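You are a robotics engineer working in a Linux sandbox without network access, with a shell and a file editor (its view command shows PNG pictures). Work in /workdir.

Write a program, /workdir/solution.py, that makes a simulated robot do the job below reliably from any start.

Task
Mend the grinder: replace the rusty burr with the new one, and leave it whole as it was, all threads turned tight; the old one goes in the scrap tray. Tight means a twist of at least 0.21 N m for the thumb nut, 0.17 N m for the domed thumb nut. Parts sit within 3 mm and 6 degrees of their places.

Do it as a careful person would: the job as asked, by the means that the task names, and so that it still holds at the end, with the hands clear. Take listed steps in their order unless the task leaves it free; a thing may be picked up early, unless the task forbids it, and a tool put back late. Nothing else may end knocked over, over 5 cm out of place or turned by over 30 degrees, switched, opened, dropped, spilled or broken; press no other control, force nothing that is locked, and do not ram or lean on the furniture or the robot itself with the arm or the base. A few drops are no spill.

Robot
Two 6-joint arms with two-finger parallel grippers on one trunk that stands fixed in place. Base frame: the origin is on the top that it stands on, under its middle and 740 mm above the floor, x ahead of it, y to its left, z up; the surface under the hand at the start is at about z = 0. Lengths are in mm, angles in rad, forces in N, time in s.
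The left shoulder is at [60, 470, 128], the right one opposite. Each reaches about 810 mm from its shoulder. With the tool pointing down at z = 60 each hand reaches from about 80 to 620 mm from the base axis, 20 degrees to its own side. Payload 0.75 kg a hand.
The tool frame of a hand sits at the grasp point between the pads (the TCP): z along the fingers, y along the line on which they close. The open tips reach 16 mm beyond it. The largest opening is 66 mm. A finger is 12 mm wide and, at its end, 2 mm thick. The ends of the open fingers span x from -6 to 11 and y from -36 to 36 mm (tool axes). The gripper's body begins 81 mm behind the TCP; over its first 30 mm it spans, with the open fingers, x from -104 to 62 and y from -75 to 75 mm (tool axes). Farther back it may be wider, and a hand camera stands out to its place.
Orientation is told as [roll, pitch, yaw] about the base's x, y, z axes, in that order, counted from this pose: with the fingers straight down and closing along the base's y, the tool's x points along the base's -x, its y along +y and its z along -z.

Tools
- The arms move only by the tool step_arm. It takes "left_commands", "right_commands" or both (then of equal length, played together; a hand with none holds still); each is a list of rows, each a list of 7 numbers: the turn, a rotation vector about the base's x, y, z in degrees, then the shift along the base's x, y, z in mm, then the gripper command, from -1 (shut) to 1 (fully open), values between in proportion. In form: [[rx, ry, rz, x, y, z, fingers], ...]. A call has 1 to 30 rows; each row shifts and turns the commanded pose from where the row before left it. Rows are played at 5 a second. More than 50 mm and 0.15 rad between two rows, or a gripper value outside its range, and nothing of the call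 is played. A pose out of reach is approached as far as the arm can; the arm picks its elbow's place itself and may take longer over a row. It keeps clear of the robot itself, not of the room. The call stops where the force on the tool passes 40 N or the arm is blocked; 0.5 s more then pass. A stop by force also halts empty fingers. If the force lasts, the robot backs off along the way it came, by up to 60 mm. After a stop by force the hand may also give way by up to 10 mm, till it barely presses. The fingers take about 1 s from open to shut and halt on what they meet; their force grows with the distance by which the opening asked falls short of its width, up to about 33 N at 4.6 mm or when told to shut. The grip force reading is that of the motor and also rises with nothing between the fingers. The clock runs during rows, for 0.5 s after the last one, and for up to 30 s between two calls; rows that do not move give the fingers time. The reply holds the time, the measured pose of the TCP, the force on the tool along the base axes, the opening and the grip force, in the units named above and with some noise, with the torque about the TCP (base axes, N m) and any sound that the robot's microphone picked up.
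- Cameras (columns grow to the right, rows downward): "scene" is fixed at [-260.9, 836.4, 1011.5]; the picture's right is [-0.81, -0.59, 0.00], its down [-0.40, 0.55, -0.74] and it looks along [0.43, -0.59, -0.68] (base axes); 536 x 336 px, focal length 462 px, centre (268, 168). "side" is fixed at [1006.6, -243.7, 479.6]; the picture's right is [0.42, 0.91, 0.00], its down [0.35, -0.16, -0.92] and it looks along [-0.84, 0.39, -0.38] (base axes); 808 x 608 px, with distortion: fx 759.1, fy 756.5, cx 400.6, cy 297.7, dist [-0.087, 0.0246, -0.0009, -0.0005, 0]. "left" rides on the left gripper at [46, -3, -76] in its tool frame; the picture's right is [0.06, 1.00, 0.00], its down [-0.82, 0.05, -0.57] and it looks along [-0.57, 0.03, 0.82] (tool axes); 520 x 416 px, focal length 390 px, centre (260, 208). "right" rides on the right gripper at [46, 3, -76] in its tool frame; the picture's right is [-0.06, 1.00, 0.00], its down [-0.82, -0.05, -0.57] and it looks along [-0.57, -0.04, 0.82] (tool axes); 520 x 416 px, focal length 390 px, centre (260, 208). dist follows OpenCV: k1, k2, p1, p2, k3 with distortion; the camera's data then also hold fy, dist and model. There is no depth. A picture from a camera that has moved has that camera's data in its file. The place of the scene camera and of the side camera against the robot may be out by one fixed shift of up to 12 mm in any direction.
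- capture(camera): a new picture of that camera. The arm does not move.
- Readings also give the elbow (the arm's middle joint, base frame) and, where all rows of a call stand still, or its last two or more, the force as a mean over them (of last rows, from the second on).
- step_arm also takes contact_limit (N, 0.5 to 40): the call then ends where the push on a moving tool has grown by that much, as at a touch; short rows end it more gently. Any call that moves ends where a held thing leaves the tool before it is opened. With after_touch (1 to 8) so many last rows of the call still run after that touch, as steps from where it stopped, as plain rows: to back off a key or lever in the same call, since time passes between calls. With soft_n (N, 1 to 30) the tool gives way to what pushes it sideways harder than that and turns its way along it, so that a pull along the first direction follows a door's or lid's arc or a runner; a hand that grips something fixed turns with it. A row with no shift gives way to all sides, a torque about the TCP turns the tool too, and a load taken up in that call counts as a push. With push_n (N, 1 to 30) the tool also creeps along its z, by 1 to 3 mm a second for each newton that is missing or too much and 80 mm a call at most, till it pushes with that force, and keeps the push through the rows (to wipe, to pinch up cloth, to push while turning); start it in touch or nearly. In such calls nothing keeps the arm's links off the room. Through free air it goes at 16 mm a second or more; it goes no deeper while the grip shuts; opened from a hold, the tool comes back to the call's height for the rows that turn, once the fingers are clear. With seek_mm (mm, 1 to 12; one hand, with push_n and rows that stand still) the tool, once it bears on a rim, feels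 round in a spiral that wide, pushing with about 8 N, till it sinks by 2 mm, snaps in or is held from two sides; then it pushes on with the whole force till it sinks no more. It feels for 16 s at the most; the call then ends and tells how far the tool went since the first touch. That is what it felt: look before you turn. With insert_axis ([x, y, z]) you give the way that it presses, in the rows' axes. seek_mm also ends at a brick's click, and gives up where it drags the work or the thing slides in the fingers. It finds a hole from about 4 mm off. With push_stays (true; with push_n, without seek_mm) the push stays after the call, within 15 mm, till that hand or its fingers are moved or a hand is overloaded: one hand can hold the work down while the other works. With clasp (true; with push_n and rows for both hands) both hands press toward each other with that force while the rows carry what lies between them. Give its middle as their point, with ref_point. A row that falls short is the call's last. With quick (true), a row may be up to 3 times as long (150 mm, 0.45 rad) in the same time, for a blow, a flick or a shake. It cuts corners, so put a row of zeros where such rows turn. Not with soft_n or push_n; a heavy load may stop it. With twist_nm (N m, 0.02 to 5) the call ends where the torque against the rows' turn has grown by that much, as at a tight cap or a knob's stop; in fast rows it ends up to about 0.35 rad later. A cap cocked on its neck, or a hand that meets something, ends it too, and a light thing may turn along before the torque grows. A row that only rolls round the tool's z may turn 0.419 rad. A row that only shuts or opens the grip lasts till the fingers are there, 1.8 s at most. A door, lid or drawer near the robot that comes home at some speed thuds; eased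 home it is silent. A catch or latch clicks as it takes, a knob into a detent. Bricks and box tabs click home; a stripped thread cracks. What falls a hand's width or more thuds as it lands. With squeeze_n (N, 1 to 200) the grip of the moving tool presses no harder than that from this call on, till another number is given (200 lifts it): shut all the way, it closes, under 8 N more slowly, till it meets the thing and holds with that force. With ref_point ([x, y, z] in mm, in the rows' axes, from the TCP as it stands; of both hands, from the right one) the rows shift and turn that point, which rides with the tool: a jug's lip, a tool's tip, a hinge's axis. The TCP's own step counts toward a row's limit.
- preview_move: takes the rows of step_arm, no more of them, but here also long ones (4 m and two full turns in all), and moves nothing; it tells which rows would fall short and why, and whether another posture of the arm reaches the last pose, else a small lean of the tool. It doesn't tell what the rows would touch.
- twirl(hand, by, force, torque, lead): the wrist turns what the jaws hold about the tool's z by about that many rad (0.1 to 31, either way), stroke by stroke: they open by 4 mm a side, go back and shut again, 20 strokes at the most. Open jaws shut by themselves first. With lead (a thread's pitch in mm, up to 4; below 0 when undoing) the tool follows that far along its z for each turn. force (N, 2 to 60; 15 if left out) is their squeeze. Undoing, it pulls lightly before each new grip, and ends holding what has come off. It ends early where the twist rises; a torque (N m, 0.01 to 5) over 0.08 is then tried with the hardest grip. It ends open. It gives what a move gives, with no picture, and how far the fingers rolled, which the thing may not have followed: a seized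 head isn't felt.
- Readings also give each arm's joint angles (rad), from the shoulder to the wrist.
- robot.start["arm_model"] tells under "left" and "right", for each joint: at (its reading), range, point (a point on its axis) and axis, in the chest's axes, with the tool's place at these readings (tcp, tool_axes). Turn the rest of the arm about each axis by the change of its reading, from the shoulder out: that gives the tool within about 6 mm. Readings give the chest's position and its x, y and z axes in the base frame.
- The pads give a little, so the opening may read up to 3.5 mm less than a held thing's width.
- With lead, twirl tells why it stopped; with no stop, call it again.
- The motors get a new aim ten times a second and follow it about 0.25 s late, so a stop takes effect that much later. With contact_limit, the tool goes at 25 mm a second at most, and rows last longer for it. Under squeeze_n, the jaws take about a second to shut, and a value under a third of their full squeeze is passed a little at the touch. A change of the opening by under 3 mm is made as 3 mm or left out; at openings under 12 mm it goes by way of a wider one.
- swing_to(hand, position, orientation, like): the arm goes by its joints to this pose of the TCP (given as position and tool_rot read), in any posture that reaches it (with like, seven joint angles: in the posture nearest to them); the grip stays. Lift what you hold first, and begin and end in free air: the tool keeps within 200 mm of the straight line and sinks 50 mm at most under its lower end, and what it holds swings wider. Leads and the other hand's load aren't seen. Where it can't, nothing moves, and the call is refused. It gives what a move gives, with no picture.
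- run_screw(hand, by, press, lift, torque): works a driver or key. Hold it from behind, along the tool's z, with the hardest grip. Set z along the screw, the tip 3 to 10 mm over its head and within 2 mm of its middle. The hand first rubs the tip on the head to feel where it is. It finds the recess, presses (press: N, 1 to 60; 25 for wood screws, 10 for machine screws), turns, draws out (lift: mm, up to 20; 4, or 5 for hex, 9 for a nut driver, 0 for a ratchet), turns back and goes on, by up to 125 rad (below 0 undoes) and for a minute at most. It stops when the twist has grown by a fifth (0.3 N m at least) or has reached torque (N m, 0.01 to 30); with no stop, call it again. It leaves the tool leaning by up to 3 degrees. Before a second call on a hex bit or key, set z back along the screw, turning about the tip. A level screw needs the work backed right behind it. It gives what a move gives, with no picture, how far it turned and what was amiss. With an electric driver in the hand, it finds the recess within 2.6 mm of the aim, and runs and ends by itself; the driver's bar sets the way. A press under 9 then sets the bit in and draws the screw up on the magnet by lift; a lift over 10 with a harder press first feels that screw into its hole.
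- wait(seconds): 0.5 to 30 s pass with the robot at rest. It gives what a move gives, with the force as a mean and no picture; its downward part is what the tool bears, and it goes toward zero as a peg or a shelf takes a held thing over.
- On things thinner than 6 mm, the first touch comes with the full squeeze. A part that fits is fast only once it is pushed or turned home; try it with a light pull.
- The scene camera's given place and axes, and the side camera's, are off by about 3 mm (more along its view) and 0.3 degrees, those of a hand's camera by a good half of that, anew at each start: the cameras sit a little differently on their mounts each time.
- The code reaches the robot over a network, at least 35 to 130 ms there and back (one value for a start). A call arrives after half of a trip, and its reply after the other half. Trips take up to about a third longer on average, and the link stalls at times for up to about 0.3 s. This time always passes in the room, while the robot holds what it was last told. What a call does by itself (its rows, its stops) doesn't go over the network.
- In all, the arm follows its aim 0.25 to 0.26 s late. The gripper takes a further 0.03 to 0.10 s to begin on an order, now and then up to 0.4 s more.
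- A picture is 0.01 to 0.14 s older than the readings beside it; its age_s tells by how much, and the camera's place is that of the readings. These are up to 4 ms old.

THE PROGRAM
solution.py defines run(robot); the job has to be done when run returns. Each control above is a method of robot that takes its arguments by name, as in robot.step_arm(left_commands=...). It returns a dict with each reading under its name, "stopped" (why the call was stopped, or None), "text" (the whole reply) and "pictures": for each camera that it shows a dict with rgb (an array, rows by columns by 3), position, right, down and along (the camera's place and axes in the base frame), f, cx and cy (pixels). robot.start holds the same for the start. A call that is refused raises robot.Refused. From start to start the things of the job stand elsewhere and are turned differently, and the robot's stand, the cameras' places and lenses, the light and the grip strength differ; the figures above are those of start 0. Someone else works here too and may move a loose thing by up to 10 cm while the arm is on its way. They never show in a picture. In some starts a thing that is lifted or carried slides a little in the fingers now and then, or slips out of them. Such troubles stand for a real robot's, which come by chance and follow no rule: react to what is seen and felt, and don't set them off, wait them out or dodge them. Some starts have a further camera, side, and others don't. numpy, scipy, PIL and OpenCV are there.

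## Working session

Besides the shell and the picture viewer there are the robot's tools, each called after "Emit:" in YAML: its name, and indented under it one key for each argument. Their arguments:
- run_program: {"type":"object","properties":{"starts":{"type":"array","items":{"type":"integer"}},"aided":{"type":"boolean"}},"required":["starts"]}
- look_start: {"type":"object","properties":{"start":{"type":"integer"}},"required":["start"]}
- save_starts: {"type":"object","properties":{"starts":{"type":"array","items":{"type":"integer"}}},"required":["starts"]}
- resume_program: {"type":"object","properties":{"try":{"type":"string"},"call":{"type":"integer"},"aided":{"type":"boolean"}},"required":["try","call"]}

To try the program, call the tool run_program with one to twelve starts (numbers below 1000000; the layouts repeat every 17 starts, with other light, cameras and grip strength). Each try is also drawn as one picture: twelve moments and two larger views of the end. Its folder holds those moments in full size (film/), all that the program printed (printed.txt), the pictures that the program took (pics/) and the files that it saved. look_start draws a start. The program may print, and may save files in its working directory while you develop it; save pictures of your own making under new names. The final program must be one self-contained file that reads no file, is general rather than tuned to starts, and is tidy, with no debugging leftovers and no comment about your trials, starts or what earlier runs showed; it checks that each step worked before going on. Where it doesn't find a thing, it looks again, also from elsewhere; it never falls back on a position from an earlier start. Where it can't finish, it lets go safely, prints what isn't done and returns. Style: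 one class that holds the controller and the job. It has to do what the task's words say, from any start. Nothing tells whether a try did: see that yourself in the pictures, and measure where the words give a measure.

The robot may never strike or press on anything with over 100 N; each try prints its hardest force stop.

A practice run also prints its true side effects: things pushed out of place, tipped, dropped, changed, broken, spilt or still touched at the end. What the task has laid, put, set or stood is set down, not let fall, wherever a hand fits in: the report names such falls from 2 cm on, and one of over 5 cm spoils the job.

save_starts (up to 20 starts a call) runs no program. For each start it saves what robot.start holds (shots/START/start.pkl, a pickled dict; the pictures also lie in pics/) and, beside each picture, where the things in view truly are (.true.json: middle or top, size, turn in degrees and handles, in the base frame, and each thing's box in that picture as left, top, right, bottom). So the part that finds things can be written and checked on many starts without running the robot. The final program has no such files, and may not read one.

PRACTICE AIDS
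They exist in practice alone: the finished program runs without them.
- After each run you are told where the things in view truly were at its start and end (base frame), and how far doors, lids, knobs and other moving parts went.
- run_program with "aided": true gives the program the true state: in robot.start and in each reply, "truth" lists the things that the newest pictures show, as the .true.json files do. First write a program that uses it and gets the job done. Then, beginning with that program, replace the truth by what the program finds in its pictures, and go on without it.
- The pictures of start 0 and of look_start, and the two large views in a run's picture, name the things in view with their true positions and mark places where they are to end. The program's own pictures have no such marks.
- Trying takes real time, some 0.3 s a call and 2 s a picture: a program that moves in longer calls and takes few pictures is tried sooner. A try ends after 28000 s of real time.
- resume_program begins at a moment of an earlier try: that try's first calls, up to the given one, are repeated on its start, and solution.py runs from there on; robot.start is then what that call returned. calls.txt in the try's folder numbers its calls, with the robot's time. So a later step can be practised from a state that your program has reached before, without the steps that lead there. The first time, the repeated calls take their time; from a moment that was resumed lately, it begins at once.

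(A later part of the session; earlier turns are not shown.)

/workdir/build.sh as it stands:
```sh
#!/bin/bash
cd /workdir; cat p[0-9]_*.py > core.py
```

Emit:
run_program:
  starts: [0,1,3,15,7,8,12,16,23,26,28,30]
  aided: true

```text
start 0: the program ran to its end; ended at 1854 s after 931 calls; force stops 0; side effects: none; picture: runs/019_start0/film.png
truly, at the start (base frame, mm): spice grinder body middle [303.0, -10.0, 92.0], turned -91.0 degrees; new burr middle [251.0, 347.0, 25.0], turned -138.0 degrees; grinding ring middle [303.0, -10.0, 100.0], turned -91.0 degrees; grinder hopper middle [303.0, -10.0, 130.0], turned -91.0 degrees; grinder crank middle [268.0, -10.0, 172.0], turned -91.0 degrees; thumb nut middle [304.0, 54.0, 122.0], turned -91.0 degrees; thumb nut middle [302.0, -74.0, 122.0], turned -91.0 degrees; domed thumb nut middle [303.0, -10.0, 176.0], turned -89.0 degrees; rusty burr middle [303.0, -10.0, 103.0], turned -91.0 degrees; sumac scrap top [336.0, -187.0, 16.0], turned -89.0 degrees; scrap tray middle [336.0, -187.0, 22.0], turned -89.0 degrees; red t-shirt middle [361.0, 608.0, 38.0], its own corners (two of the hem, then the upper outer ends) [[361.0, 534.0, 1.0], [347.0, 607.0, 1.0], [454.0, 661.0, 1.0], [276.0, 558.0, 1.0]], the middle of its top edge [370.0, 687.0, 7.0], 19% lying open; grey work board middle [331.0, 63.0, 10.0], turned -89.0 degrees
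truly, at the end (base frame, mm): spice grinder body middle [303.0, -20.0, 92.0], turned -94.0 degrees; new burr middle [303.0, -20.0, 103.0], turned 173.0 degrees; grinding ring middle [303.0, -20.0, 100.0], turned -79.0 degrees; grinder hopper middle [303.0, -20.0, 130.0], turned -94.0 degrees; grinder crank middle [268.0, -16.0, 172.0], turned -97.0 degrees; thumb nut middle [308.0, 43.0, 122.0], turned 118.0 degrees; thumb nut middle [299.0, -84.0, 122.0], turned -60.0 degrees; domed thumb nut middle [303.0, -20.0, 176.0], turned -10.0 degrees; sumac scrap top [335.0, -188.0, 16.0], turned -89.0 degrees; red t-shirt middle [361.0, 608.0, 38.0], its own corners (two of the hem, then the upper outer ends) [[361.0, 534.0, 1.0], [347.0, 607.0, 1.0], [454.0, 661.0, 1.0], [276.0, 558.0, 1.0]], the middle of its top edge [370.0, 687.0, 7.0], 19% lying open; scrap tray middle [335.0, -188.0, 22.0], turned -89.0 degrees
Setback (take off the first nut): stopped in row 4 (left hand): the held thing left the tool; the commanded pose is now the measured one
Setback (take off the first nut): stopped in row 8 (left hand): the held thing left the tool; the commanded pose is now the measured one
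Setback (put on the domed nut): the domed nut isn't where it was
The grinder is mended.
END steps 18 clock 1854 calls 931 pics 288 wall 2955 cpu 106

start 1: the program ran to its end; ended at 2188 s after 1201 calls; force stops 1, the hardest at 40 N; side effects: none; picture: runs/019_start1/film.png
truly, at the start (base frame, mm): spice grinder body middle [397.0, 36.0, 92.0], turned -82.0 degrees; new burr middle [211.0, 161.0, 25.0], turned 47.0 degrees; grinding ring middle [397.0, 36.0, 100.0], turned -82.0 degrees; grinder hopper middle [397.0, 36.0, 130.0], turned -82.0 degrees; grinder crank middle [362.0, 31.0, 172.0], turned -82.0 degrees; thumb nut middle [389.0, 99.0, 122.0], turned -82.0 degrees; thumb nut middle [405.0, -28.0, 122.0], turned -82.0 degrees; domed thumb nut middle [397.0, 36.0, 176.0], turned -82.0 degrees; rusty burr middle [397.0, 36.0, 103.0], turned -82.0 degrees; sumac scrap top [335.0, -170.0, 16.0], turned -90.0 degrees; scrap tray middle [335.0, -170.0, 22.0], turned -90.0 degrees; grey work board middle [335.0, 80.0, 10.0], turned -90.0 degrees; leaflet middle [605.0, 95.0, 133.0], turned -90.0 degrees
truly, at the end (base frame, mm): spice grinder body middle [393.0, 32.0, 92.0], turned -84.0 degrees; new burr middle [393.0, 32.0, 103.0], turned 36.0 degrees; grinding ring middle [394.0, 33.0, 100.0], turned -83.0 degrees; grinder hopper middle [393.0, 32.0, 130.0], turned -85.0 degrees; grinder crank middle [358.0, 30.0, 172.0], turned -87.0 degrees; thumb nut middle [386.0, 96.0, 122.0], turned -22.0 degrees; thumb nut middle [400.0, -31.0, 122.0], turned 9.0 degrees; domed thumb nut middle [393.0, 32.0, 176.0], turned -68.0 degrees; rusty burr middle [334.0, -171.0, 29.0], turned -88.0 degrees; sumac scrap top [335.0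, -170.0, 16.0], turned -90.0 degrees; red t-shirt middle [360.0, 608.0, 38.0], its own corners (two of the hem, then the upper outer ends) [[361.0, 534.0, 1.0], [347.0, 607.0, 1.0], [454.0, 661.0, 1.0], [276.0, 558.0, 1.0]], the middle of its top edge [370.0, 687.0, 7.0], 19% lying open; scrap tray middle [335.0, -170.0, 22.0], turned -90.0 degrees
Setback (put on the second nut): stopped in row 13 (right hand): the force on the tool passed its limit at 40 N (the readings are from after the stop); the commanded pose is now the measured one
The grinder is mended.
END steps 18 clock 2188 calls 1201 pics 353 wall 3663 cpu 107

start 3: the program ran to its end; ended at 2047 s after 1097 calls; force stops 0; side effects: none; picture: runs/019_start3/film.png
truly, at the start (base frame, mm): spice grinder body middle [366.0, 74.0, 92.0], turned -75.0 degrees; new burr middle [275.0, 225.0, 25.0], turned -144.0 degrees; grinding ring middle [366.0, 74.0, 100.0], turned -75.0 degrees; grinder hopper middle [366.0, 74.0, 130.0], turned -75.0 degrees; grinder crank middle [332.0, 65.0, 172.0], turned -75.0 degrees; thumb nut middle [350.0, 136.0, 122.0], turned -75.0 degrees; thumb nut middle [383.0, 12.0, 122.0], turned -75.0 degrees; domed thumb nut middle [366.0, 74.0, 176.0], turned -75.0 degrees; rusty burr middle [366.0, 74.0, 103.0], turned -75.0 degrees; sumac scrap top [314.0, -201.0, 16.0], turned -91.0 degrees; scrap tray middle [314.0, -201.0, 22.0], turned -91.0 degrees; grey work board middle [317.0, 49.0, 10.0], turned -91.0 degrees; leaflet middle [607.0, 90.0, 133.0], turned -90.0 degrees
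truly, at the end (base frame, mm): spice grinder body middle [381.0, 105.0, 92.0], turned -57.0 degrees; new burr middle [381.0, 105.0, 103.0], turned 173.0 degrees; grinding ring middle [381.0, 106.0, 100.0], turned -71.0 degrees; grinder hopper middle [381.0, 104.0, 130.0], turned -57.0 degrees; grinder crank middle [351.0, 88.0, 172.0], turned -61.0 degrees; thumb nut middle [346.0, 159.0, 122.0], turned 74.0 degrees; thumb nut middle [416.0, 52.0, 122.0], turned 56.0 degrees; domed thumb nut middle [381.0, 105.0, 176.0], turned -56.0 degrees; rusty burr middle [315.0, -199.0, 29.0], turned -71.0 degrees; sumac scrap top [314.0, -201.0, 16.0], turned -91.0 degrees; scrap tray middle [314.0, -201.0, 22.0], turned -91.0 degrees
Setback (take off the domed nut): stopped in row 12 (left hand): the held thing left the tool; the commanded pose is now the measured one
Setback (take off the domed nut): the body isn't where it was
The grinder is mended.
END steps 18 clock 2047 calls 1097 pics 308 wall 3285 cpu 97

start 15: the program ran to its end; ended at 2011 s after 993 calls; force stops 0; side effects: none; picture: runs/019_start15/film.png
truly, at the start (base frame, mm): spice grinder body middle [334.0, -35.0, 92.0], turned -68.0 degrees; new burr middle [208.0, 155.0, 25.0], turned 53.0 degrees; grinding ring middle [334.0, -35.0, 100.0], turned -68.0 degrees; grinder hopper middle [334.0, -35.0, 130.0], turned -68.0 degrees; grinder crank middle [301.0, -48.0, 172.0], turned -68.0 degrees; thumb nut middle [310.0, 25.0, 122.0], turned -68.0 degrees; thumb nut middle [357.0, -94.0, 122.0], turned -68.0 degrees; domed thumb nut middle [334.0, -35.0, 176.0], turned -68.0 degrees; rusty burr middle [334.0, -35.0, 103.0], turned -68.0 degrees; sumac scrap top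 [328.0, -235.0, 16.0], turned -88.0 degrees; scrap tray middle [328.0, -235.0, 22.0], turned -88.0 degrees; grey work board middle [320.0, 14.0, 10.0], turned -88.0 degrees; leaflet middle [605.0, -5.0, 133.0], turned -90.0 degrees
truly, at the end (base frame, mm): spice grinder body middle [324.0, -44.0, 92.0], turned -73.0 degrees; new burr middle [324.0, -44.0, 103.0], turned 42.0 degrees; grinding ring middle [324.0, -45.0, 100.0], turned -136.0 degrees; grinder hopper middle [324.0, -44.0, 130.0], turned -73.0 degrees; grinder crank middle [290.0, -52.0, 172.0], turned -76.0 degrees; thumb nut middle [306.0, 18.0, 122.0], turned 18.0 degrees; thumb nut middle [343.0, -105.0, 122.0], turned -40.0 degrees; domed thumb nut middle [324.0, -44.0, 176.0], turned 3.0 degrees; rusty burr middle [328.0, -235.0, 29.0], turned -88.0 degrees; sumac scrap top [327.0, -236.0, 16.0], turned -88.0 degrees; red t-shirt middle [361.0, 508.0, 38.0], its own corners (two of the hem, then the upper outer ends) [[361.0, 434.0, 1.0], [347.0, 507.0, 1.0], [454.0, 561.0, 1.0], [276.0, 458.0, 1.0]], the middle of its top edge [370.0, 587.0, 7.0], 19% lying open; scrap tray middle [327.0, -236.0, 22.0], turned -88.0 degrees
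Setback (take off the first nut): stopped in row 12 (left hand): the held thing left the tool; the commanded pose is now the measured one
Setback (put on the crank): stopped in row 5 (right hand): the held thing left the tool; the commanded pose is now the measured one
The grinder is mended.
END steps 18 clock 2011 calls 993 pics 306 wall 3284 cpu 114

start 7: the program ran to its end; ended at 1703 s after 932 calls; force stops 0; side effects: none; picture: runs/019_start7/film.png
truly, at the start (base frame, mm): spice grinder body middle [354.0, 105.0, 92.0], turned -80.0 degrees; new burr middle [213.0, 138.0, 25.0], turned -26.0 degrees; grinding ring middle [354.0, 105.0, 100.0], turned -80.0 degrees; grinder hopper middle [354.0, 105.0, 130.0], turned -80.0 degrees; grinder crank middle [320.0, 99.0, 172.0], turned -80.0 degrees; thumb nut middle [344.0, 168.0, 122.0], turned -80.0 degrees; thumb nut middle [365.0, 42.0, 122.0], turned -80.0 degrees; domed thumb nut middle [354.0, 105.0, 176.0], turned -80.0 degrees; rusty burr middle [354.0, 105.0, 103.0], turned -80.0 degrees; sumac scrap top [312.0, -249.0, 16.0], turned -90.0 degrees; grey work board middle [312.0, 1.0, 10.0], turned -90.0 degrees; scrap tray middle [312.0, -249.0, 22.0], turned -90.0 degrees; leaflet middle [583.0, 32.0, 133.0], turned -90.0 degrees; red t-shirt middle [360.0, 508.0, 38.0], its own corners (two of the hem, then the upper outer ends) [[361.0, 434.0, 1.0], [347.0, 507.0, 1.0], [454.0, 561.0, 1.0], [276.0, 458.0, 1.0]], the middle of its top edge [370.0, 587.0, 7.0], 19% lying open
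truly, at the end (base frame, mm): spice grinder body middle [348.0, 103.0, 92.0], turned -84.0 degrees; new burr middle [347.0, 104.0, 103.0], turned -34.0 degrees; grinding ring middle [348.0, 104.0, 100.0], turned -83.0 degrees; grinder hopper middle [348.0, 103.0, 130.0], turned -84.0 degrees; grinder crank middle [313.0, 102.0, 172.0], turned -88.0 degrees; thumb nut middle [341.0, 167.0, 122.0], turned -5.0 degrees; thumb nut middle [355.0, 40.0, 122.0], turned 90.0 degrees; domed thumb nut middle [348.0, 103.0, 176.0], turned -47.0 degrees; rusty burr middle [314.0, -249.0, 29.0], turned -129.0 degrees; sumac scrap top [313.0, -249.0, 16.0], turned -90.0 degrees; red t-shirt middle [360.0, 508.0, 38.0], its own corners (two of the hem, then the upper outer ends) [[361.0, 434.0, 1.0], [347.0, 507.0, 1.0], [454.0, 561.0, 1.0], [276.0, 458.0, 1.0]], the middle of its top edge [370.0, 587.0, 7.0], 19% lying open; scrap tray middle [313.0, -249.0, 22.0], turned -90.0 degrees
The grinder is mended.
END steps 18 clock 1703 calls 932 pics 284 wall 2843 cpu 87

start 8: the program ran to its end; ended at 1753 s after 928 calls; force stops 0; side effects: none; picture: runs/019_start8/film.png
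truly, at the start (base frame, mm): spice grinder body middle [316.0, 49.0, 92.0], turned -86.0 degrees; new burr middle [232.0, 182.0, 25.0], turned -4.0 degrees; grinding ring middle [316.0, 49.0, 100.0], turned -86.0 degrees; grinder hopper middle [316.0, 49.0, 130.0], turned -86.0 degrees; grinder crank middle [280.0, 47.0, 172.0], turned -85.0 degrees; thumb nut middle [311.0, 113.0, 122.0], turned -86.0 degrees; thumb nut middle [321.0, -15.0, 122.0], turned -86.0 degrees; domed thumb nut middle [316.0, 49.0, 176.0], turned -85.0 degrees; rusty burr middle [316.0, 49.0, 103.0], turned -86.0 degrees; sumac scrap top [328.0, -167.0, 16.0], turned -91.0 degrees; scrap tray middle [328.0, -167.0, 22.0], turned -91.0 degrees; grey work board middle [331.0, 83.0, 10.0], turned -91.0 degrees; leaflet middle [605.0, 95.0, 133.0], turned -90.0 degrees
truly, at the end (base frame, mm): spice grinder body middle [313.0, 49.0, 92.0], turned -86.0 degrees; new burr middle [313.0, 49.0, 103.0], turned 69.0 degrees; grinding ring middle [313.0, 48.0, 100.0], turned -85.0 degrees; grinder hopper middle [313.0, 50.0, 130.0], turned -86.0 degrees; grinder crank middle [278.0, 49.0, 172.0], turned -90.0 degrees; thumb nut middle [309.0, 113.0, 122.0], turned 89.0 degrees; thumb nut middle [318.0, -15.0, 122.0], turned -42.0 degrees; domed thumb nut middle [313.0, 49.0, 176.0], turned -28.0 degrees; rusty burr middle [330.0, -166.0, 29.0], turned -90.0 degrees; sumac scrap top [328.0, -166.0, 16.0], turned -91.0 degrees; red t-shirt middle [361.0, 608.0, 38.0], its own corners (two of the hem, then the upper outer ends) [[361.0, 534.0, 1.0], [347.0, 607.0, 1.0], [454.0, 661.0, 1.0], [276.0, 558.0, 1.0]], the middle of its top edge [370.0, 687.0, 7.0], 19% lying open; scrap tray middle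 [328.0, -166.0, 22.0], turned -91.0 degrees
Setback (put on the new burr): the grinder has been moved
The grinder is mended.
END steps 18 clock 1753 calls 928 pics 278 wall 2897 cpu 84

start 12: the program ran to its end; ended at 1659 s after 885 calls; force stops 0; side effects: none; picture: runs/019_start12/film.png
truly, at the start (base frame, mm): spice grinder body middle [299.0, 48.0, 92.0], turned -108.0 degrees; new burr middle [228.0, 281.0, 25.0], turned 131.0 degrees; grinding ring middle [299.0, 48.0, 100.0], turned -108.0 degrees; grinder hopper middle [299.0, 48.0, 130.0], turned -108.0 degrees; grinder crank middle [265.0, 58.0, 172.0], turned -108.0 degrees; thumb nut middle [318.0, 109.0, 122.0], turned -108.0 degrees; thumb nut middle [279.0, -13.0, 122.0], turned -108.0 degrees; domed thumb nut middle [299.0, 48.0, 176.0], turned -107.0 degrees; rusty burr middle [299.0, 48.0, 103.0], turned -108.0 degrees; sumac scrap top [335.0, -170.0, 16.0], turned -90.0 degrees; grey work board middle [335.0, 80.0, 10.0], turned -90.0 degrees; scrap tray middle [335.0, -170.0, 22.0], turned -90.0 degrees; leaflet middle [605.0, 102.0, 133.0], turned -90.0 degrees
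truly, at the end (base frame, mm): spice grinder body middle [296.0, 53.0, 92.0], turned -106.0 degrees; new burr middle [296.0, 53.0, 103.0], turned 116.0 degrees; grinding ring middle [295.0, 53.0, 100.0], turned -106.0 degrees; grinder hopper middle [296.0, 53.0, 130.0], turned -106.0 degrees; grinder crank middle [263.0, 65.0, 172.0], turned -111.0 degrees; thumb nut middle [313.0, 114.0, 122.0], turned -17.0 degrees; thumb nut middle [279.0, -9.0, 122.0], turned -20.0 degrees; domed thumb nut middle [296.0, 53.0, 176.0], turned -52.0 degrees; rusty burr middle [338.0, -169.0, 29.0], turned -115.0 degrees; sumac scrap top [335.0, -170.0, 16.0], turned -90.0 degrees; red t-shirt middle [361.0, 608.0, 38.0], its own corners (two of the hem, then the upper outer ends) [[361.0, 534.0, 1.0], [347.0, 607.0, 1.0], [454.0, 661.0, 1.0], [276.0, 558.0, 1.0]], the middle of its top edge [370.0, 687.0, 7.0], 19% lying open; scrap tray middle [335.0, -170.0, 22.0], turned -90.0 degrees
Setback (take off the hopper): stopped in row 7 (left hand): the held thing left the tool; the commanded pose is now the measured one
The grinder is mended.
END steps 18 clock 1659 calls 885 pics 273 wall 2729 cpu 98

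start 16: the program ran to its end; ended at 1999 s after 989 calls; force stops 0; side effects: none; picture: runs/019_start16/film.png
truly, at the start (base frame, mm): spice grinder body middle [313.0, 27.0, 92.0], turned -95.0 degrees; new burr middle [278.0, 325.0, 25.0], turned 19.0 degrees; grinding ring middle [313.0, 27.0, 100.0], turned -95.0 degrees; grinder hopper middle [313.0, 27.0, 130.0], turned -95.0 degrees; grinder crank middle [278.0, 29.0, 172.0], turned -95.0 degrees; thumb nut middle [318.0, 90.0, 122.0], turned -95.0 degrees; thumb nut middle [307.0, -37.0, 122.0], turned -95.0 degrees; domed thumb nut middle [313.0, 27.0, 176.0], turned -93.0 degrees; rusty burr middle [313.0, 27.0, 103.0], turned -95.0 degrees; sumac scrap top [326.0, -171.0, 16.0], turned -89.0 degrees; scrap tray middle [326.0, -171.0, 22.0], turned -89.0 degrees; grey work board middle [323.0, 79.0, 10.0], turned -89.0 degrees; leaflet middle [605.0, 95.0, 133.0], turned -90.0 degrees
truly, at the end (base frame, mm): spice grinder body middle [305.0, 24.0, 92.0], turned -98.0 degrees; new burr middle [304.0, 24.0, 103.0], turned -33.0 degrees; grinding ring middle [304.0, 24.0, 100.0], turned -84.0 degrees; grinder hopper middle [304.0, 24.0, 130.0], turned -98.0 degrees; grinder crank middle [271.0, 31.0, 172.0], turned -102.0 degrees; thumb nut middle [314.0, 87.0, 122.0], turned -16.0 degrees; thumb nut middle [296.0, -40.0, 122.0], turned -19.0 degrees; domed thumb nut middle [305.0, 24.0, 176.0], turned -54.0 degrees; rusty burr middle [328.0, -169.0, 29.0], turned -119.0 degrees; sumac scrap top [326.0, -170.0, 16.0], turned -89.0 degrees; red t-shirt middle [361.0, 608.0, 38.0], its own corners (two of the hem, then the upper outer ends) [[361.0, 534.0, 1.0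], [347.0, 607.0, 1.0], [454.0, 661.0, 1.0], [276.0, 558.0, 1.0]], the middle of its top edge [370.0, 687.0, 7.0], 19% lying open; scrap tray middle [326.0, -170.0, 22.0], turned -89.0 degrees
Setback (take off the hopper): stopped in row 10 (left hand): the held thing left the tool; the commanded pose is now the measured one
Setback (put on the first nut): the first nut isn't where it was
The grinder is mended.
END steps 18 clock 1999 calls 989 pics 296 wall 3093 cpu 111

start 23: the program ran to its end; ended at 758 s after 343 calls; force stops 0; side effects: none; picture: runs/019_start23/film.png
truly, at the start (base frame, mm): spice grinder body middle [347.0, 145.0, 92.0], turned -139.0 degrees; new burr middle [180.0, 318.0, 25.0], turned -104.0 degrees; grinding ring middle [347.0, 145.0, 100.0], turned -139.0 degrees; grinder hopper middle [347.0, 145.0, 130.0], turned -139.0 degrees; grinder crank middle [324.0, 171.0, 172.0], turned -139.0 degrees; thumb nut middle [395.0, 187.0, 122.0], turned -139.0 degrees; thumb nut middle [298.0, 103.0, 122.0], turned -139.0 degrees; domed thumb nut middle [347.0, 145.0, 176.0], turned -139.0 degrees; sumac scrap top [316.0, -154.0, 16.0], turned -91.0 degrees; grey work board middle [321.0, 95.0, 10.0], turned -91.0 degrees; red t-shirt middle [360.0, 608.0, 38.0], its own corners (two of the hem, then the upper outer ends) [[361.0, 534.0, 1.0], [347.0, 607.0, 1.0], [454.0, 661.0, 1.0], [276.0, 558.0, 1.0]], the middle of its top edge [370.0, 687.0, 7.0], 19% lying open; leaflet middle [605.0, 95.0, 133.0], turned -90.0 degrees; scrap tray middle [316.0, -154.0, 22.0], turned -91.0 degrees
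truly, at the end (base frame, mm): spice grinder body middle [346.0, 145.0, 92.0], turned -139.0 degrees; new burr middle [180.0, 318.0, 25.0], turned -104.0 degrees; grinding ring middle [346.0, 145.0, 100.0], turned -139.0 degrees; grinder hopper middle [346.0, 145.0, 130.0], turned -139.0 degrees; grinder crank middle [323.0, 326.0, 30.0], turned -123.0 degrees; thumb nut middle [395.0, 187.0, 122.0], turned -139.0 degrees; thumb nut middle [208.0, 129.0, 25.0], turned -10.0 degrees; domed thumb nut middle [214.0, 203.0, 23.0], turned 98.0 degrees; sumac scrap top [316.0, -154.0, 16.0], turned -91.0 degrees; red t-shirt middle [360.0, 608.0, 38.0], its own corners (two of the hem, then the upper outer ends) [[361.0, 534.0, 1.0], [347.0, 607.0, 1.0], [454.0, 661.0, 1.0], [276.0, 558.0, 1.0]], the middle of its top edge [370.0, 687.0, 7.0], 19% lying open; scrap tray middle [316.0, -154.0, 22.0], turned -91.0 degrees; grey work board middle [321.0, 96.0, 10.0], turned -91.0 degrees
Setback (take off the second nut): dropped
Setback (take off the second nut): the second nut isn't where it was
Setback (take off the second nut): the second nut isn't where it was
Setback (take off the second nut): the second nut isn't where it was
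Setback (take off the second nut): the second nut isn't where it was
Setback (take off the second nut): the second nut isn't where it was
Not done: take off the second nut; take off the first nut; take off the hopper; take off the ring; put the rusty burr in the tray; put on the new burr; put on the ring; put on the hopper; put on the first nut; put on the second nut; put on the crank; put on the domed nut; check the work
END steps 6 clock 758 calls 343 pics 112 wall 1048 cpu 100

start 26: the program ran to its end; ended at 2801 s after 855 calls; force stops 0; side effects: none; picture: runs/019_start26/film.png
truly, at the start (base frame, mm): spice grinder body middle [298.0, 31.0, 92.0], turned -51.0 degrees; new burr middle [196.0, 327.0, 25.0], turned 6.0 degrees; grinding ring middle [298.0, 31.0, 100.0], turned -51.0 degrees; grinder hopper middle [298.0, 31.0, 130.0], turned -51.0 degrees; grinder crank middle [271.0, 9.0, 172.0], turned -51.0 degrees; thumb nut middle [258.0, 80.0, 122.0], turned -51.0 degrees; thumb nut middle [339.0, -19.0, 122.0], turned -51.0 degrees; domed thumb nut middle [298.0, 31.0, 176.0], turned -50.0 degrees; rusty burr middle [298.0, 31.0, 103.0], turned -51.0 degrees; sumac scrap top [335.0, -170.0, 16.0], turned -90.0 degrees; scrap tray middle [335.0, -170.0, 22.0], turned -90.0 degrees; grey work board middle [335.0, 80.0, 10.0], turned -90.0 degrees; leaflet middle [607.0, 105.0, 133.0], turned -90.0 degrees
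truly, at the end (base frame, mm): spice grinder body middle [298.0, 31.0, 92.0], turned -51.0 degrees; new burr middle [196.0, 327.0, 25.0], turned 6.0 degrees; grinding ring middle [298.0, 31.0, 100.0], turned -51.0 degrees; grinder hopper middle [298.0, 31.0, 130.0], turned -51.0 degrees; grinder crank middle [315.0, 218.0, 24.0], turned 140.0 degrees; thumb nut middle [258.0, 81.0, 122.0], turned -51.0 degrees; thumb nut middle [339.0, -18.0, 122.0], turned -51.0 degrees; domed thumb nut middle [366.0, 147.0, 23.0], turned 147.0 degrees; sumac scrap top [335.0, -170.0, 16.0], turned -90.0 degrees; grey work board middle [335.0, 80.0, 10.0], turned -90.0 degrees; leaflet middle [607.0, 105.0, 133.0], turned -90.0 degrees; red t-shirt middle [361.0, 608.0, 38.0], its own corners (two of the hem, then the upper outer ends) [[361.0, 534.0, 1.0], [347.0, 607.0, 1.0], [454.0, 661.0, 1.0], [276.0, 558.0, 1.0]], the middle of its top edge [370.0, 687.0, 7.0], 19% lying open; scrap tray middle [335.0, -170.0, 22.0], turned -90.0 degrees
Setback (take off the domed nut): dropped
Setback (take off the crank): dropped
Setback (take off the crank): the crank isn't where it was
Setback (take off the crank): left hand out of reach, approached as far as the arm can
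HALT time
END steps 2 clock 2801 calls 855 pics 341 wall 3104 cpu 733

start 28: the program ran to its end; ended at 1455 s after 723 calls; force stops 0; side effects: none; picture: runs/019_start28/film.png
truly, at the start (base frame, mm): spice grinder body middle [263.0, 46.0, 92.0], turned -94.0 degrees; new burr middle [182.0, 284.0, 25.0], turned -96.0 degrees; grinding ring middle [263.0, 46.0, 100.0], turned -94.0 degrees; grinder hopper middle [263.0, 46.0, 130.0], turned -94.0 degrees; grinder crank middle [228.0, 48.0, 172.0], turned -94.0 degrees; thumb nut middle [267.0, 110.0, 122.0], turned -94.0 degrees; thumb nut middle [259.0, -18.0, 122.0], turned -94.0 degrees; domed thumb nut middle [263.0, 46.0, 176.0], turned -93.0 degrees; rusty burr middle [263.0, 46.0, 103.0], turned -94.0 degrees; sumac scrap top [335.0, -170.0, 16.0], turned -90.0 degrees; scrap tray middle [335.0, -170.0, 22.0], turned -90.0 degrees; grey work board middle [335.0, 80.0, 10.0], turned -90.0 degrees; leaflet middle [605.0, 95.0, 133.0], turned -90.0 degrees
truly, at the end (base frame, mm): spice grinder body middle [261.0, 45.0, 92.0], turned -92.0 degrees; new burr middle [260.0, 45.0, 103.0], turned -26.0 degrees; grinding ring middle [286.0, 94.0, 114.0], turned -96.0 degrees; grinder hopper middle [386.0, 228.0, 32.0], turned 0.0 degrees; grinder crank middle [354.0, 151.0, 30.0], turned -120.0 degrees; thumb nut middle [267.0, 206.0, 21.0], turned 72.0 degrees; thumb nut middle [385.0, -66.0, 21.0], turned -120.0 degrees; domed thumb nut middle [405.0, 73.0, 23.0], turned 152.0 degrees; rusty burr middle [338.0, -168.0, 29.0], turned -117.0 degrees; sumac scrap top [335.0, -170.0, 16.0], turned -90.0 degrees; red t-shirt middle [360.0, 608.0, 38.0], its own corners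 (two of the hem, then the upper outer ends) [[361.0, 534.0, 1.0], [347.0, 607.0, 1.0], [454.0, 661.0, 1.0], [276.0, 558.0, 1.0]], the middle of its top edge [370.0, 687.0, 7.0], 19% lying open; scrap tray middle [335.0, -170.0, 22.0], turned -90.0 degrees
Setback (take off the first nut): dropped
Setback (take off the first nut): stopped in row 8 (left hand): the held thing left the tool; the commanded pose is now the measured one
Setback (take off the hopper): dropped
Setback (put on the new burr): dropped
Setback (put on the ring): dropped
Setback (put on the ring): the fingers can't get at the ring
Setback (put on the ring): the fingers can't get at the ring
Setback (put on the ring): the fingers can't get at the ring
Setback (put on the ring): the fingers can't get at the ring
Setback (put on the ring): the fingers can't get at the ring
Not done: put on the ring; put on the hopper; put on the first nut; put on the second nut; put on the crank; put on the domed nut; check the work
END steps 12 clock 1454 calls 723 pics 222 wall 2102 cpu 157

start 30: the program ran to its end; ended at 2802 s after 1310 calls; force stops 0; side effects: sumac crown was dropped, not set down; sumac nut was dropped, not set down; sumac hopper was dropped, not set down; sumac burr was dropped, not set down; sumac crank was dropped, not set down; sumac burr worn was dropped, not set down; picture: runs/019_start30/film.png
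truly, at the start (base frame, mm): spice grinder body middle [370.0, 167.0, 92.0], turned -99.0 degrees; new burr middle [218.0, 253.0, 25.0], turned 37.0 degrees; grinding ring middle [370.0, 167.0, 100.0], turned -99.0 degrees; grinder hopper middle [370.0, 167.0, 130.0], turned -99.0 degrees; grinder crank middle [335.0, 172.0, 172.0], turned -99.0 degrees; thumb nut middle [380.0, 230.0, 122.0], turned -99.0 degrees; thumb nut middle [360.0, 103.0, 122.0], turned -99.0 degrees; domed thumb nut middle [370.0, 167.0, 176.0], turned -99.0 degrees; rusty burr middle [370.0, 167.0, 103.0], turned -99.0 degrees; sumac scrap top [315.0, -250.0, 16.0], turned -92.0 degrees; grey work board middle [323.0, 0.0, 10.0], turned -92.0 degrees; scrap tray middle [315.0, -250.0, 22.0], turned -92.0 degrees; leaflet middle [605.0, 95.0, 133.0], turned -90.0 degrees
truly, at the end (base frame, mm): spice grinder body middle [352.0, 111.0, 92.0], turned -105.0 degrees; new burr middle [352.0, 111.0, 103.0], turned 44.0 degrees; grinding ring middle [352.0, 110.0, 100.0], turned -141.0 degrees; grinder hopper middle [352.0, 111.0, 130.0], turned -105.0 degrees; grinder crank middle [266.0, 322.0, 30.0], turned -150.0 degrees; thumb nut middle [544.0, 378.0, 9.0], turned 35.0 degrees; thumb nut middle [215.0, 50.0, 21.0], turned -117.0 degrees; domed thumb nut middle [237.0, 112.0, 23.0], turned 12.0 degrees; rusty burr middle [318.0, -246.0, 29.0], turned -76.0 degrees; sumac scrap top [315.0, -250.0, 16.0], turned -92.0 degrees; grey work board middle [323.0, 0.0, 10.0], turned -92.0 degrees; scrap tray middle [315.0, -250.0, 22.0], turned -92.0 degrees; red t-shirt middle [361.0, 608.0, 38.0], its own corners (two of the hem, then the upper outer ends) [[361.0, 534.0, 1.0], [347.0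, 607.0, 1.0], [454.0, 661.0, 1.0], [276.0, 558.0, 1.0]], the middle of its top edge [370.0, 687.0, 7.0], 19% lying open; leaflet middle [608.0, 93.0, 133.0], turned -91.0 degrees
Setback (take off the domed nut): dropped
Setback (take off the domed nut): the domed nut has been moved
Setback (take off the domed nut): the domed nut isn't where it was
Setback (take off the crank): dropped
Setback (take off the second nut): dropped
Setback (take off the second nut): stopped in row 7 (left hand): the held thing left the tool; the commanded pose is now the measured one
Setback (take off the second nut): the body isn't where it was
Setback (take off the hopper): dropped
Setback (take off the ring): dropped
Setback (put the rusty burr in the tray): dropped
Setback (put on the new burr): dropped
Setback (put on the hopper): dropped
Setback (put on the first nut): dropped
Setback (put on the first nut): there is no place for the first nut
Setback (put on the first nut): stopped in row 4 (left hand): the held thing left the tool; the commanded pose is now the measured one
Setback (put on the first nut): left hand out of reach, approached as far as the arm can
HALT time
END steps 11 clock 2802 calls 1310 pics 454 wall 3566 cpu 348
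```

```bash
cd /workdir && cat e.sh l.sh m.sh | head -30; for s in 0 1 3 15 7 8 12 16; do echo "start $s: $(grep -c '> examine' runs/019_start$s/log.txt) exam; steps: $(grep '==== step' runs/019_start$s/log.txt | awk '{printf "%d ", $1-p; p=$1}')"; done; X="match|> travel|go_home|view_of|settle|bed_down|hover" K=body,domed C=170 ./e.sh 019_start3 195 300 | head -70
```

```text
#!/bin/bash
# e.sh run from to : moves and errors, compact
X="${X:-> travel|> go_home|> forget|> bed_down|> settle|stroke_range|> view_of}" W=900 /workdir/l.sh "$@" | sed -E 's/ +/ /g; s/ arm\[[^]]*\]\[[^]]*\]//; s/ (board|tray|peg):[0-9]+\/[0-9.]+//g; s/\{.squeeze_n.: ([0-9]+)[.0-9]*\}/sq\1/' | if [ -n "$K" ]; then python3 -c "
import sys,re
k='$K'.split(',')
for l in sys.stdin:
    l=re.sub(r' ([a-z_]+):\d+/[\d.]+',lambda m:m.group(0) if m.group(1) in k else '',l.rstrip())
    if 'ERR' in l:
        a,b=l.split('ERR'); l=a+'E'+';'.join(x for x in b.split(';') if x.split('[')[0].strip().replace(' ','_') in k)
    print(l)"; else cat; fi | cut -c1-${C:-160}
#!/bin/bash
# l.sh run [from to] : log without plain moves
f=$(ls -d /workdir/runs/$1 | tail -1)/log.txt
awk -v a=${2:-0} -v b=${3:-99999} '$1+0>=a && $1+0<=b' $f | grep -vE "${X:-^ *[0-9.]+ +(\. |> travel|> go_home|> settle|> view_of|> forget|> bed_down)}" | cut -c1-${W:-200}
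#!/bin/bash
# m.sh run cols scale n n n
cd /workdir; python3 - "$@" <<'P'
import sys,glob,cv2,numpy as np
d=sorted(glob.glob('runs/%s*'%sys.argv[1]))[-1]; c=int(sys.argv[2]); s=float(sys.argv[3])
ims=[cv2.resize(cv2.imread('%s/o/%03d.jpg'%(d,int(n))),None,fx=s,fy=s,interpolation=cv2.INTER_AREA) for n in sys.argv[4:]]
while len(ims)%c: ims.append(ims[0]*0)
cv2.imwrite('v/a.png',np.vstack([np.hstack(ims[r:r+c]) for r in range(0,len(ims),c)]))
P
start 0: 7 exam; steps: 2 136 111 53 155 264 66 76 73 87 81 83 146 169 62 260 18 0 
start 1: 4 exam; steps: 2 152 234 53 181 150 73 67 84 98 83 85 172 337 84 299 20 0 
start 3: 5 exam; steps: 2 132 219 51 219 162 67 68 118 76 76 77 174 329 60 180 23 0 
start 15: 7 exam; steps: 3 138 119 58 164 181 70 81 77 207 83 100 167 191 128 192 41 0 
start 7: 4 exam; steps: 2 135 113 51 168 171 63 62 116 78 79 68 183 156 57 168 21 0 
start 8: 5 exam; steps: 2 128 113 47 162 156 63 69 79 154 74 73 182 196 60 159 22 0 
start 12: 5 exam; steps: 2 136 113 42 153 148 152 67 80 71 72 71 162 153 56 147 22 0 
start 16: 7 exam; steps: 2 139 123 56 183 155 152 92 82 100 82 84 229 216 89 177 24 0 
 195.8 . l1 [368.4 73.8 189.2] y150 l0 F[-1.9 1.1 0.3] T-0.01 w23.6 sq200
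 199.4 . l15 [368.6 74.3 190.1] y105 l0 F[-5.0 7.7 -2.3] T-0.03 w23.6
 203.2 . l15 [368.3 73.8 188.9] y152 l0 F[-1.6 2.5 -1.0] T0.04 w34.6
 203.2 #29 l body:107/0.89 E body[2.6 -0.5 0.0] y-0.0
 204.5 . l1 [368.2 73.9 189.0] y152 l0 F[-2.6 5.8 -0.1] T-0.02 w23.8 sq200
 208.1 . l15 [368.6 74.3 189.6] y106 l0 F[-5.5 6.4 -3.7] T-0.08 w23.8
 212.0 . l15 [367.8 74.1 190.2] y151 l0 F[-1.0 2.0 -1.9] T0.01 w34.7
 212.0 #30 l body:108/0.89 E body[2.4 -0.4 0.0] y-0.1
 213.2 . l1 [367.9 74.1 190.3] y151 l0 F[1.7 -1.5 0.4] T0.04 w23.6 sq200
 216.8 . l15 [368.5 74.5 191.2] y105 l0 F[-2.8 3.1 -0.2] T-0.05 w23.8
 220.5 . l15 [368.7 73.1 190.7] y152 l0 F[5.2 -8.5 3.8] T0.06 w34.7
 220.5 #31 l body:108/0.88 E body[2.6 -0.2 0.0] y0.0
 221.8 . l1 [369.1 73.7 190.9] y151 l0 F[-7.6 10.1 -3.5] T-0.01 w23.5 sq200
 225.3 . l15 [368.7 73.5 191.5] y106 l0 F[2.6 -2.1 1.4] T0.00 w23.8
 225.3 > comes_free(left)
 228.3 . l12 [369.9 72.6 193.9] y106 l0 F[5.0 -6.9 0.1] T0.02 w23.8 miss[1.2 -0.9 -3.1][0.3 0.4 0.0]
 230.5 . l8 [369.7 72.9 191.5] y106 l1 F[2.8 -2.9 -1.4] T-0.05 w23.8 miss[1.0 -0.6 0.0][-0.5 -0.1 0.1]
 230.5 < comes_free = False
 234.3 . l15 [369.1 73.8 192.8] y151 l0 F[6.5 -9.7 4.6] T0.05 w34.7
 234.3 #32 l body:107/0.90 E body[2.5 -0.1 0.0] y0.3
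 235.5 . l1 [369.4 74.1 192.6] y151 l0 F[6.4 -7.2 4.4] T0.01 w23.8 sq200
 239.5 fix_aim [4.8 2.7 0.3] T0.06 ["left joints allow a turn about the tool's z of: [4.189, -1.745]", 'stopped in row 12 (left hand): the held thing left the tool; the c
 239.5 . l15 [392.4 84.3 201.8] y21 l4 F[8.1 -4.5 -2.3] T0.01 w0.0
 239.5 !! SETBACK stopped in row 12 (left hand): the held thing left the tool; the commanded pose is now the measured one
 239.5 > recover()
 239.5 > put_away(left)
 239.5 > lower_away(left)
 239.5 > back_off(left)
 240.3 . l1 [397.2 88.1 202.1] y21 l4 F[2.9 3.4 -5.4] T0.01 w0.0
 241.6 . l1 [403.7 88.4 206.5] y22 l6 F[14.3 -7.3 1.2] T-0.07 w33.5
 245.2 . l15 [392.2 84.1 216.6] y21 l4 F[6.7 -7.3 3.9] T0.02 w35.0 miss[-0.2 -0.2 -0.2][0.1 0.0 0.1]
 248.2 . l12 [392.3 85.4 233.2] y21 l4 F[-7.6 9.9 -8.1] T-0.05 w35.0 miss[-0.1 1.1 1.4][-0.1 0.0 0.1]
 248.2 > unscrew(domed nut)
 248.2 > stroke_range(left, domed nut)
 248.2 < stroke_range = (-2.75,2.75)
 248.2 > approach(left, domed nut, _, 25)
 258.7 . l46 [369.7 75.0 233.2] y151 l1 F[-3.2 3.2 -5.3] T-0.01 w35.0 miss[0.4 0.8 -3.7][0.3 0.3 0.1]
 258.7 > follow(_, body)
 258.7 > forget(body)
 258.7 #33 l body:108/0.11
 258.7 !! SETBACK the body isn't where it was
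 258.7 > recover()
 258.7 > put_away(left)
 258.7 > lower_away(left)
 258.7 > back_off(left)
 260.4 . l1 [370.0 74.6 232.8] y150 l1 F[10.0 -13.2 7.7] T0.06 w35.0
 261.2 . l1 [370.4 75.3 231.9] y151 l1 F[-2.4 2.5 -4.7] T-0.02 w35.0
 261.2 > search(body, [369.5 73.9 92.0])
 261.2 > forget(body)
 269.6 . l36 [336.3 114.5 314.6] y-52 l1 F[7.6 -10.3 9.4] T0.03 w66.0 miss[1.3 -3.1 4.3][-0.2 -0.3 -0.0]
 269.6 > examine(body, [384.3 101.8 92.0], 0.55)
 269.6 #34 l E
 282.2 . l11 [344.5 148.1 289.7] y-49 l0 F[-0.1 1.2 -2.0] T0.02 w66.0 miss[-0.4 1.5 0.8][-0.1 0.2 -0.1]
 282.2 #35 l body:151/0.92 E body[1.9 -1.1 -0.0] y-0.9
 289.9 . l21 [324.5 100.1 288.6] y3 l0 F[4.1 -3.2 2.4] T-0.01 w66.0 miss[-0.8 0.4 -0.3][-0.0 -0.1 -0.1]
 289.9 #36 l body:134/0.73 E body[1.8 -1.4 -0.0] y-0.8
 296.4 . l28 [395.3 162.0 287.4] y-100 l0 F[-0.5 -0.6 -1.7] T0.04 w66.0 miss[0.0 0.7 -1.5][-0.1 0.0 0.2]
 296.4 < examine = True
 296.4 < search = True
 296.4 > unscrew(domed nut)
 296.4 > stroke_range(left, domed nut)
 296.4 < stroke_range = (-2.75,2.75)
 296.4 > approach(left, domed nut, _, 25)
 296.4 #37 l body:156/0.69 E body[1.7 -0.6 -0.0] y-1.0
```

```bash
cd /workdir && ls && wc -l core.py && ./build.sh && cp core.py solution.py && python -c "import solution" && cat l.sh e.sh && sed -n 1,60p dev/driver_full.py
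```

```text
__pycache__
build.sh
core.py
dev
e.sh
l.sh
m.sh
mont.py
old
p1_geom.py
p2_shapes.py
p3_models.py
p4_pics.py
p5_arm.py
p6_see.py
p7_find.py
p8_plan.py
p9_job.py
pics
runs
shots
solution.py
start0
v
1888 core.py
#!/bin/bash
# l.sh run [from to] : log without plain moves
f=$(ls -d /workdir/runs/$1 | tail -1)/log.txt
awk -v a=${2:-0} -v b=${3:-99999} '$1+0>=a && $1+0<=b' $f | grep -vE "${X:-^ *[0-9.]+ +(\. |> travel|> go_home|> settle|> view_of|> forget|> bed_down)}" | cut -c1-${W:-200}
#!/bin/bash
# e.sh run from to : moves and errors, compact
X="${X:-> travel|> go_home|> forget|> bed_down|> settle|stroke_range|> view_of}" W=900 /workdir/l.sh "$@" | sed -E 's/ +/ /g; s/ arm\[[^]]*\]\[[^]]*\]//; s/ (board|tray|peg):[0-9]+\/[0-9.]+//g; s/\{.squeeze_n.: ([0-9]+)[.0-9]*\}/sq\1/' | if [ -n "$K" ]; then python3 -c "
import sys,re
k='$K'.split(',')
for l in sys.stdin:
    l=re.sub(r' ([a-z_]+):\d+/[\d.]+',lambda m:m.group(0) if m.group(1) in k else '',l.rstrip())
    if 'ERR' in l:
        a,b=l.split('ERR'); l=a+'E'+';'.join(x for x in b.split(';') if x.split('[')[0].strip().replace(' ','_') in k)
    print(l)"; else cat; fi | cut -c1-${C:-160}
import sys; sys.path.insert(0,'/workdir/dev')
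from dbg import *
DROPS=(23,26,28,30)
class Dropper(Dev):
    dropped=-1; chance=0.6
    def play(s,hand,poses=(),opening=None,rest=0,**k):
        name=s.held(hand)
        if name and s.dropped<s.done and len(poses)>13 and np.linalg.norm(poses[-1][:3,3]-s.arms[hand].aim[:3,3])>80:
            s.dropped=s.done
            if s.rng.random()<s.chance:
                Dev.play(s,hand,poses[:s.rng.integers(1,len(poses)-7)])
                s.log('DROP %s at %s'%(name,f1(s.middle(name))))
                Dev.play(s,hand,opening=min(PARTS[name].shape.width+6,66),rest=1); Dev.play(s,hand,opening=0,rest=2)
                s.log('!! SETBACK dropped'); e=Setback('dropped'); e.told=1; raise e
        return Dev.play(s,hand,poses,opening,rest,**k)
def run(robot):
    n=int(os.getcwd().split('start')[-1])
    Dev.limit=2800; Dev.most_setbacks=5
    if n in DROPS:
        Dev.most_setbacks=30; Dropper.rng=np.random.default_rng(n); Dropper(robot).go()
    else: Dev(robot).go()
```

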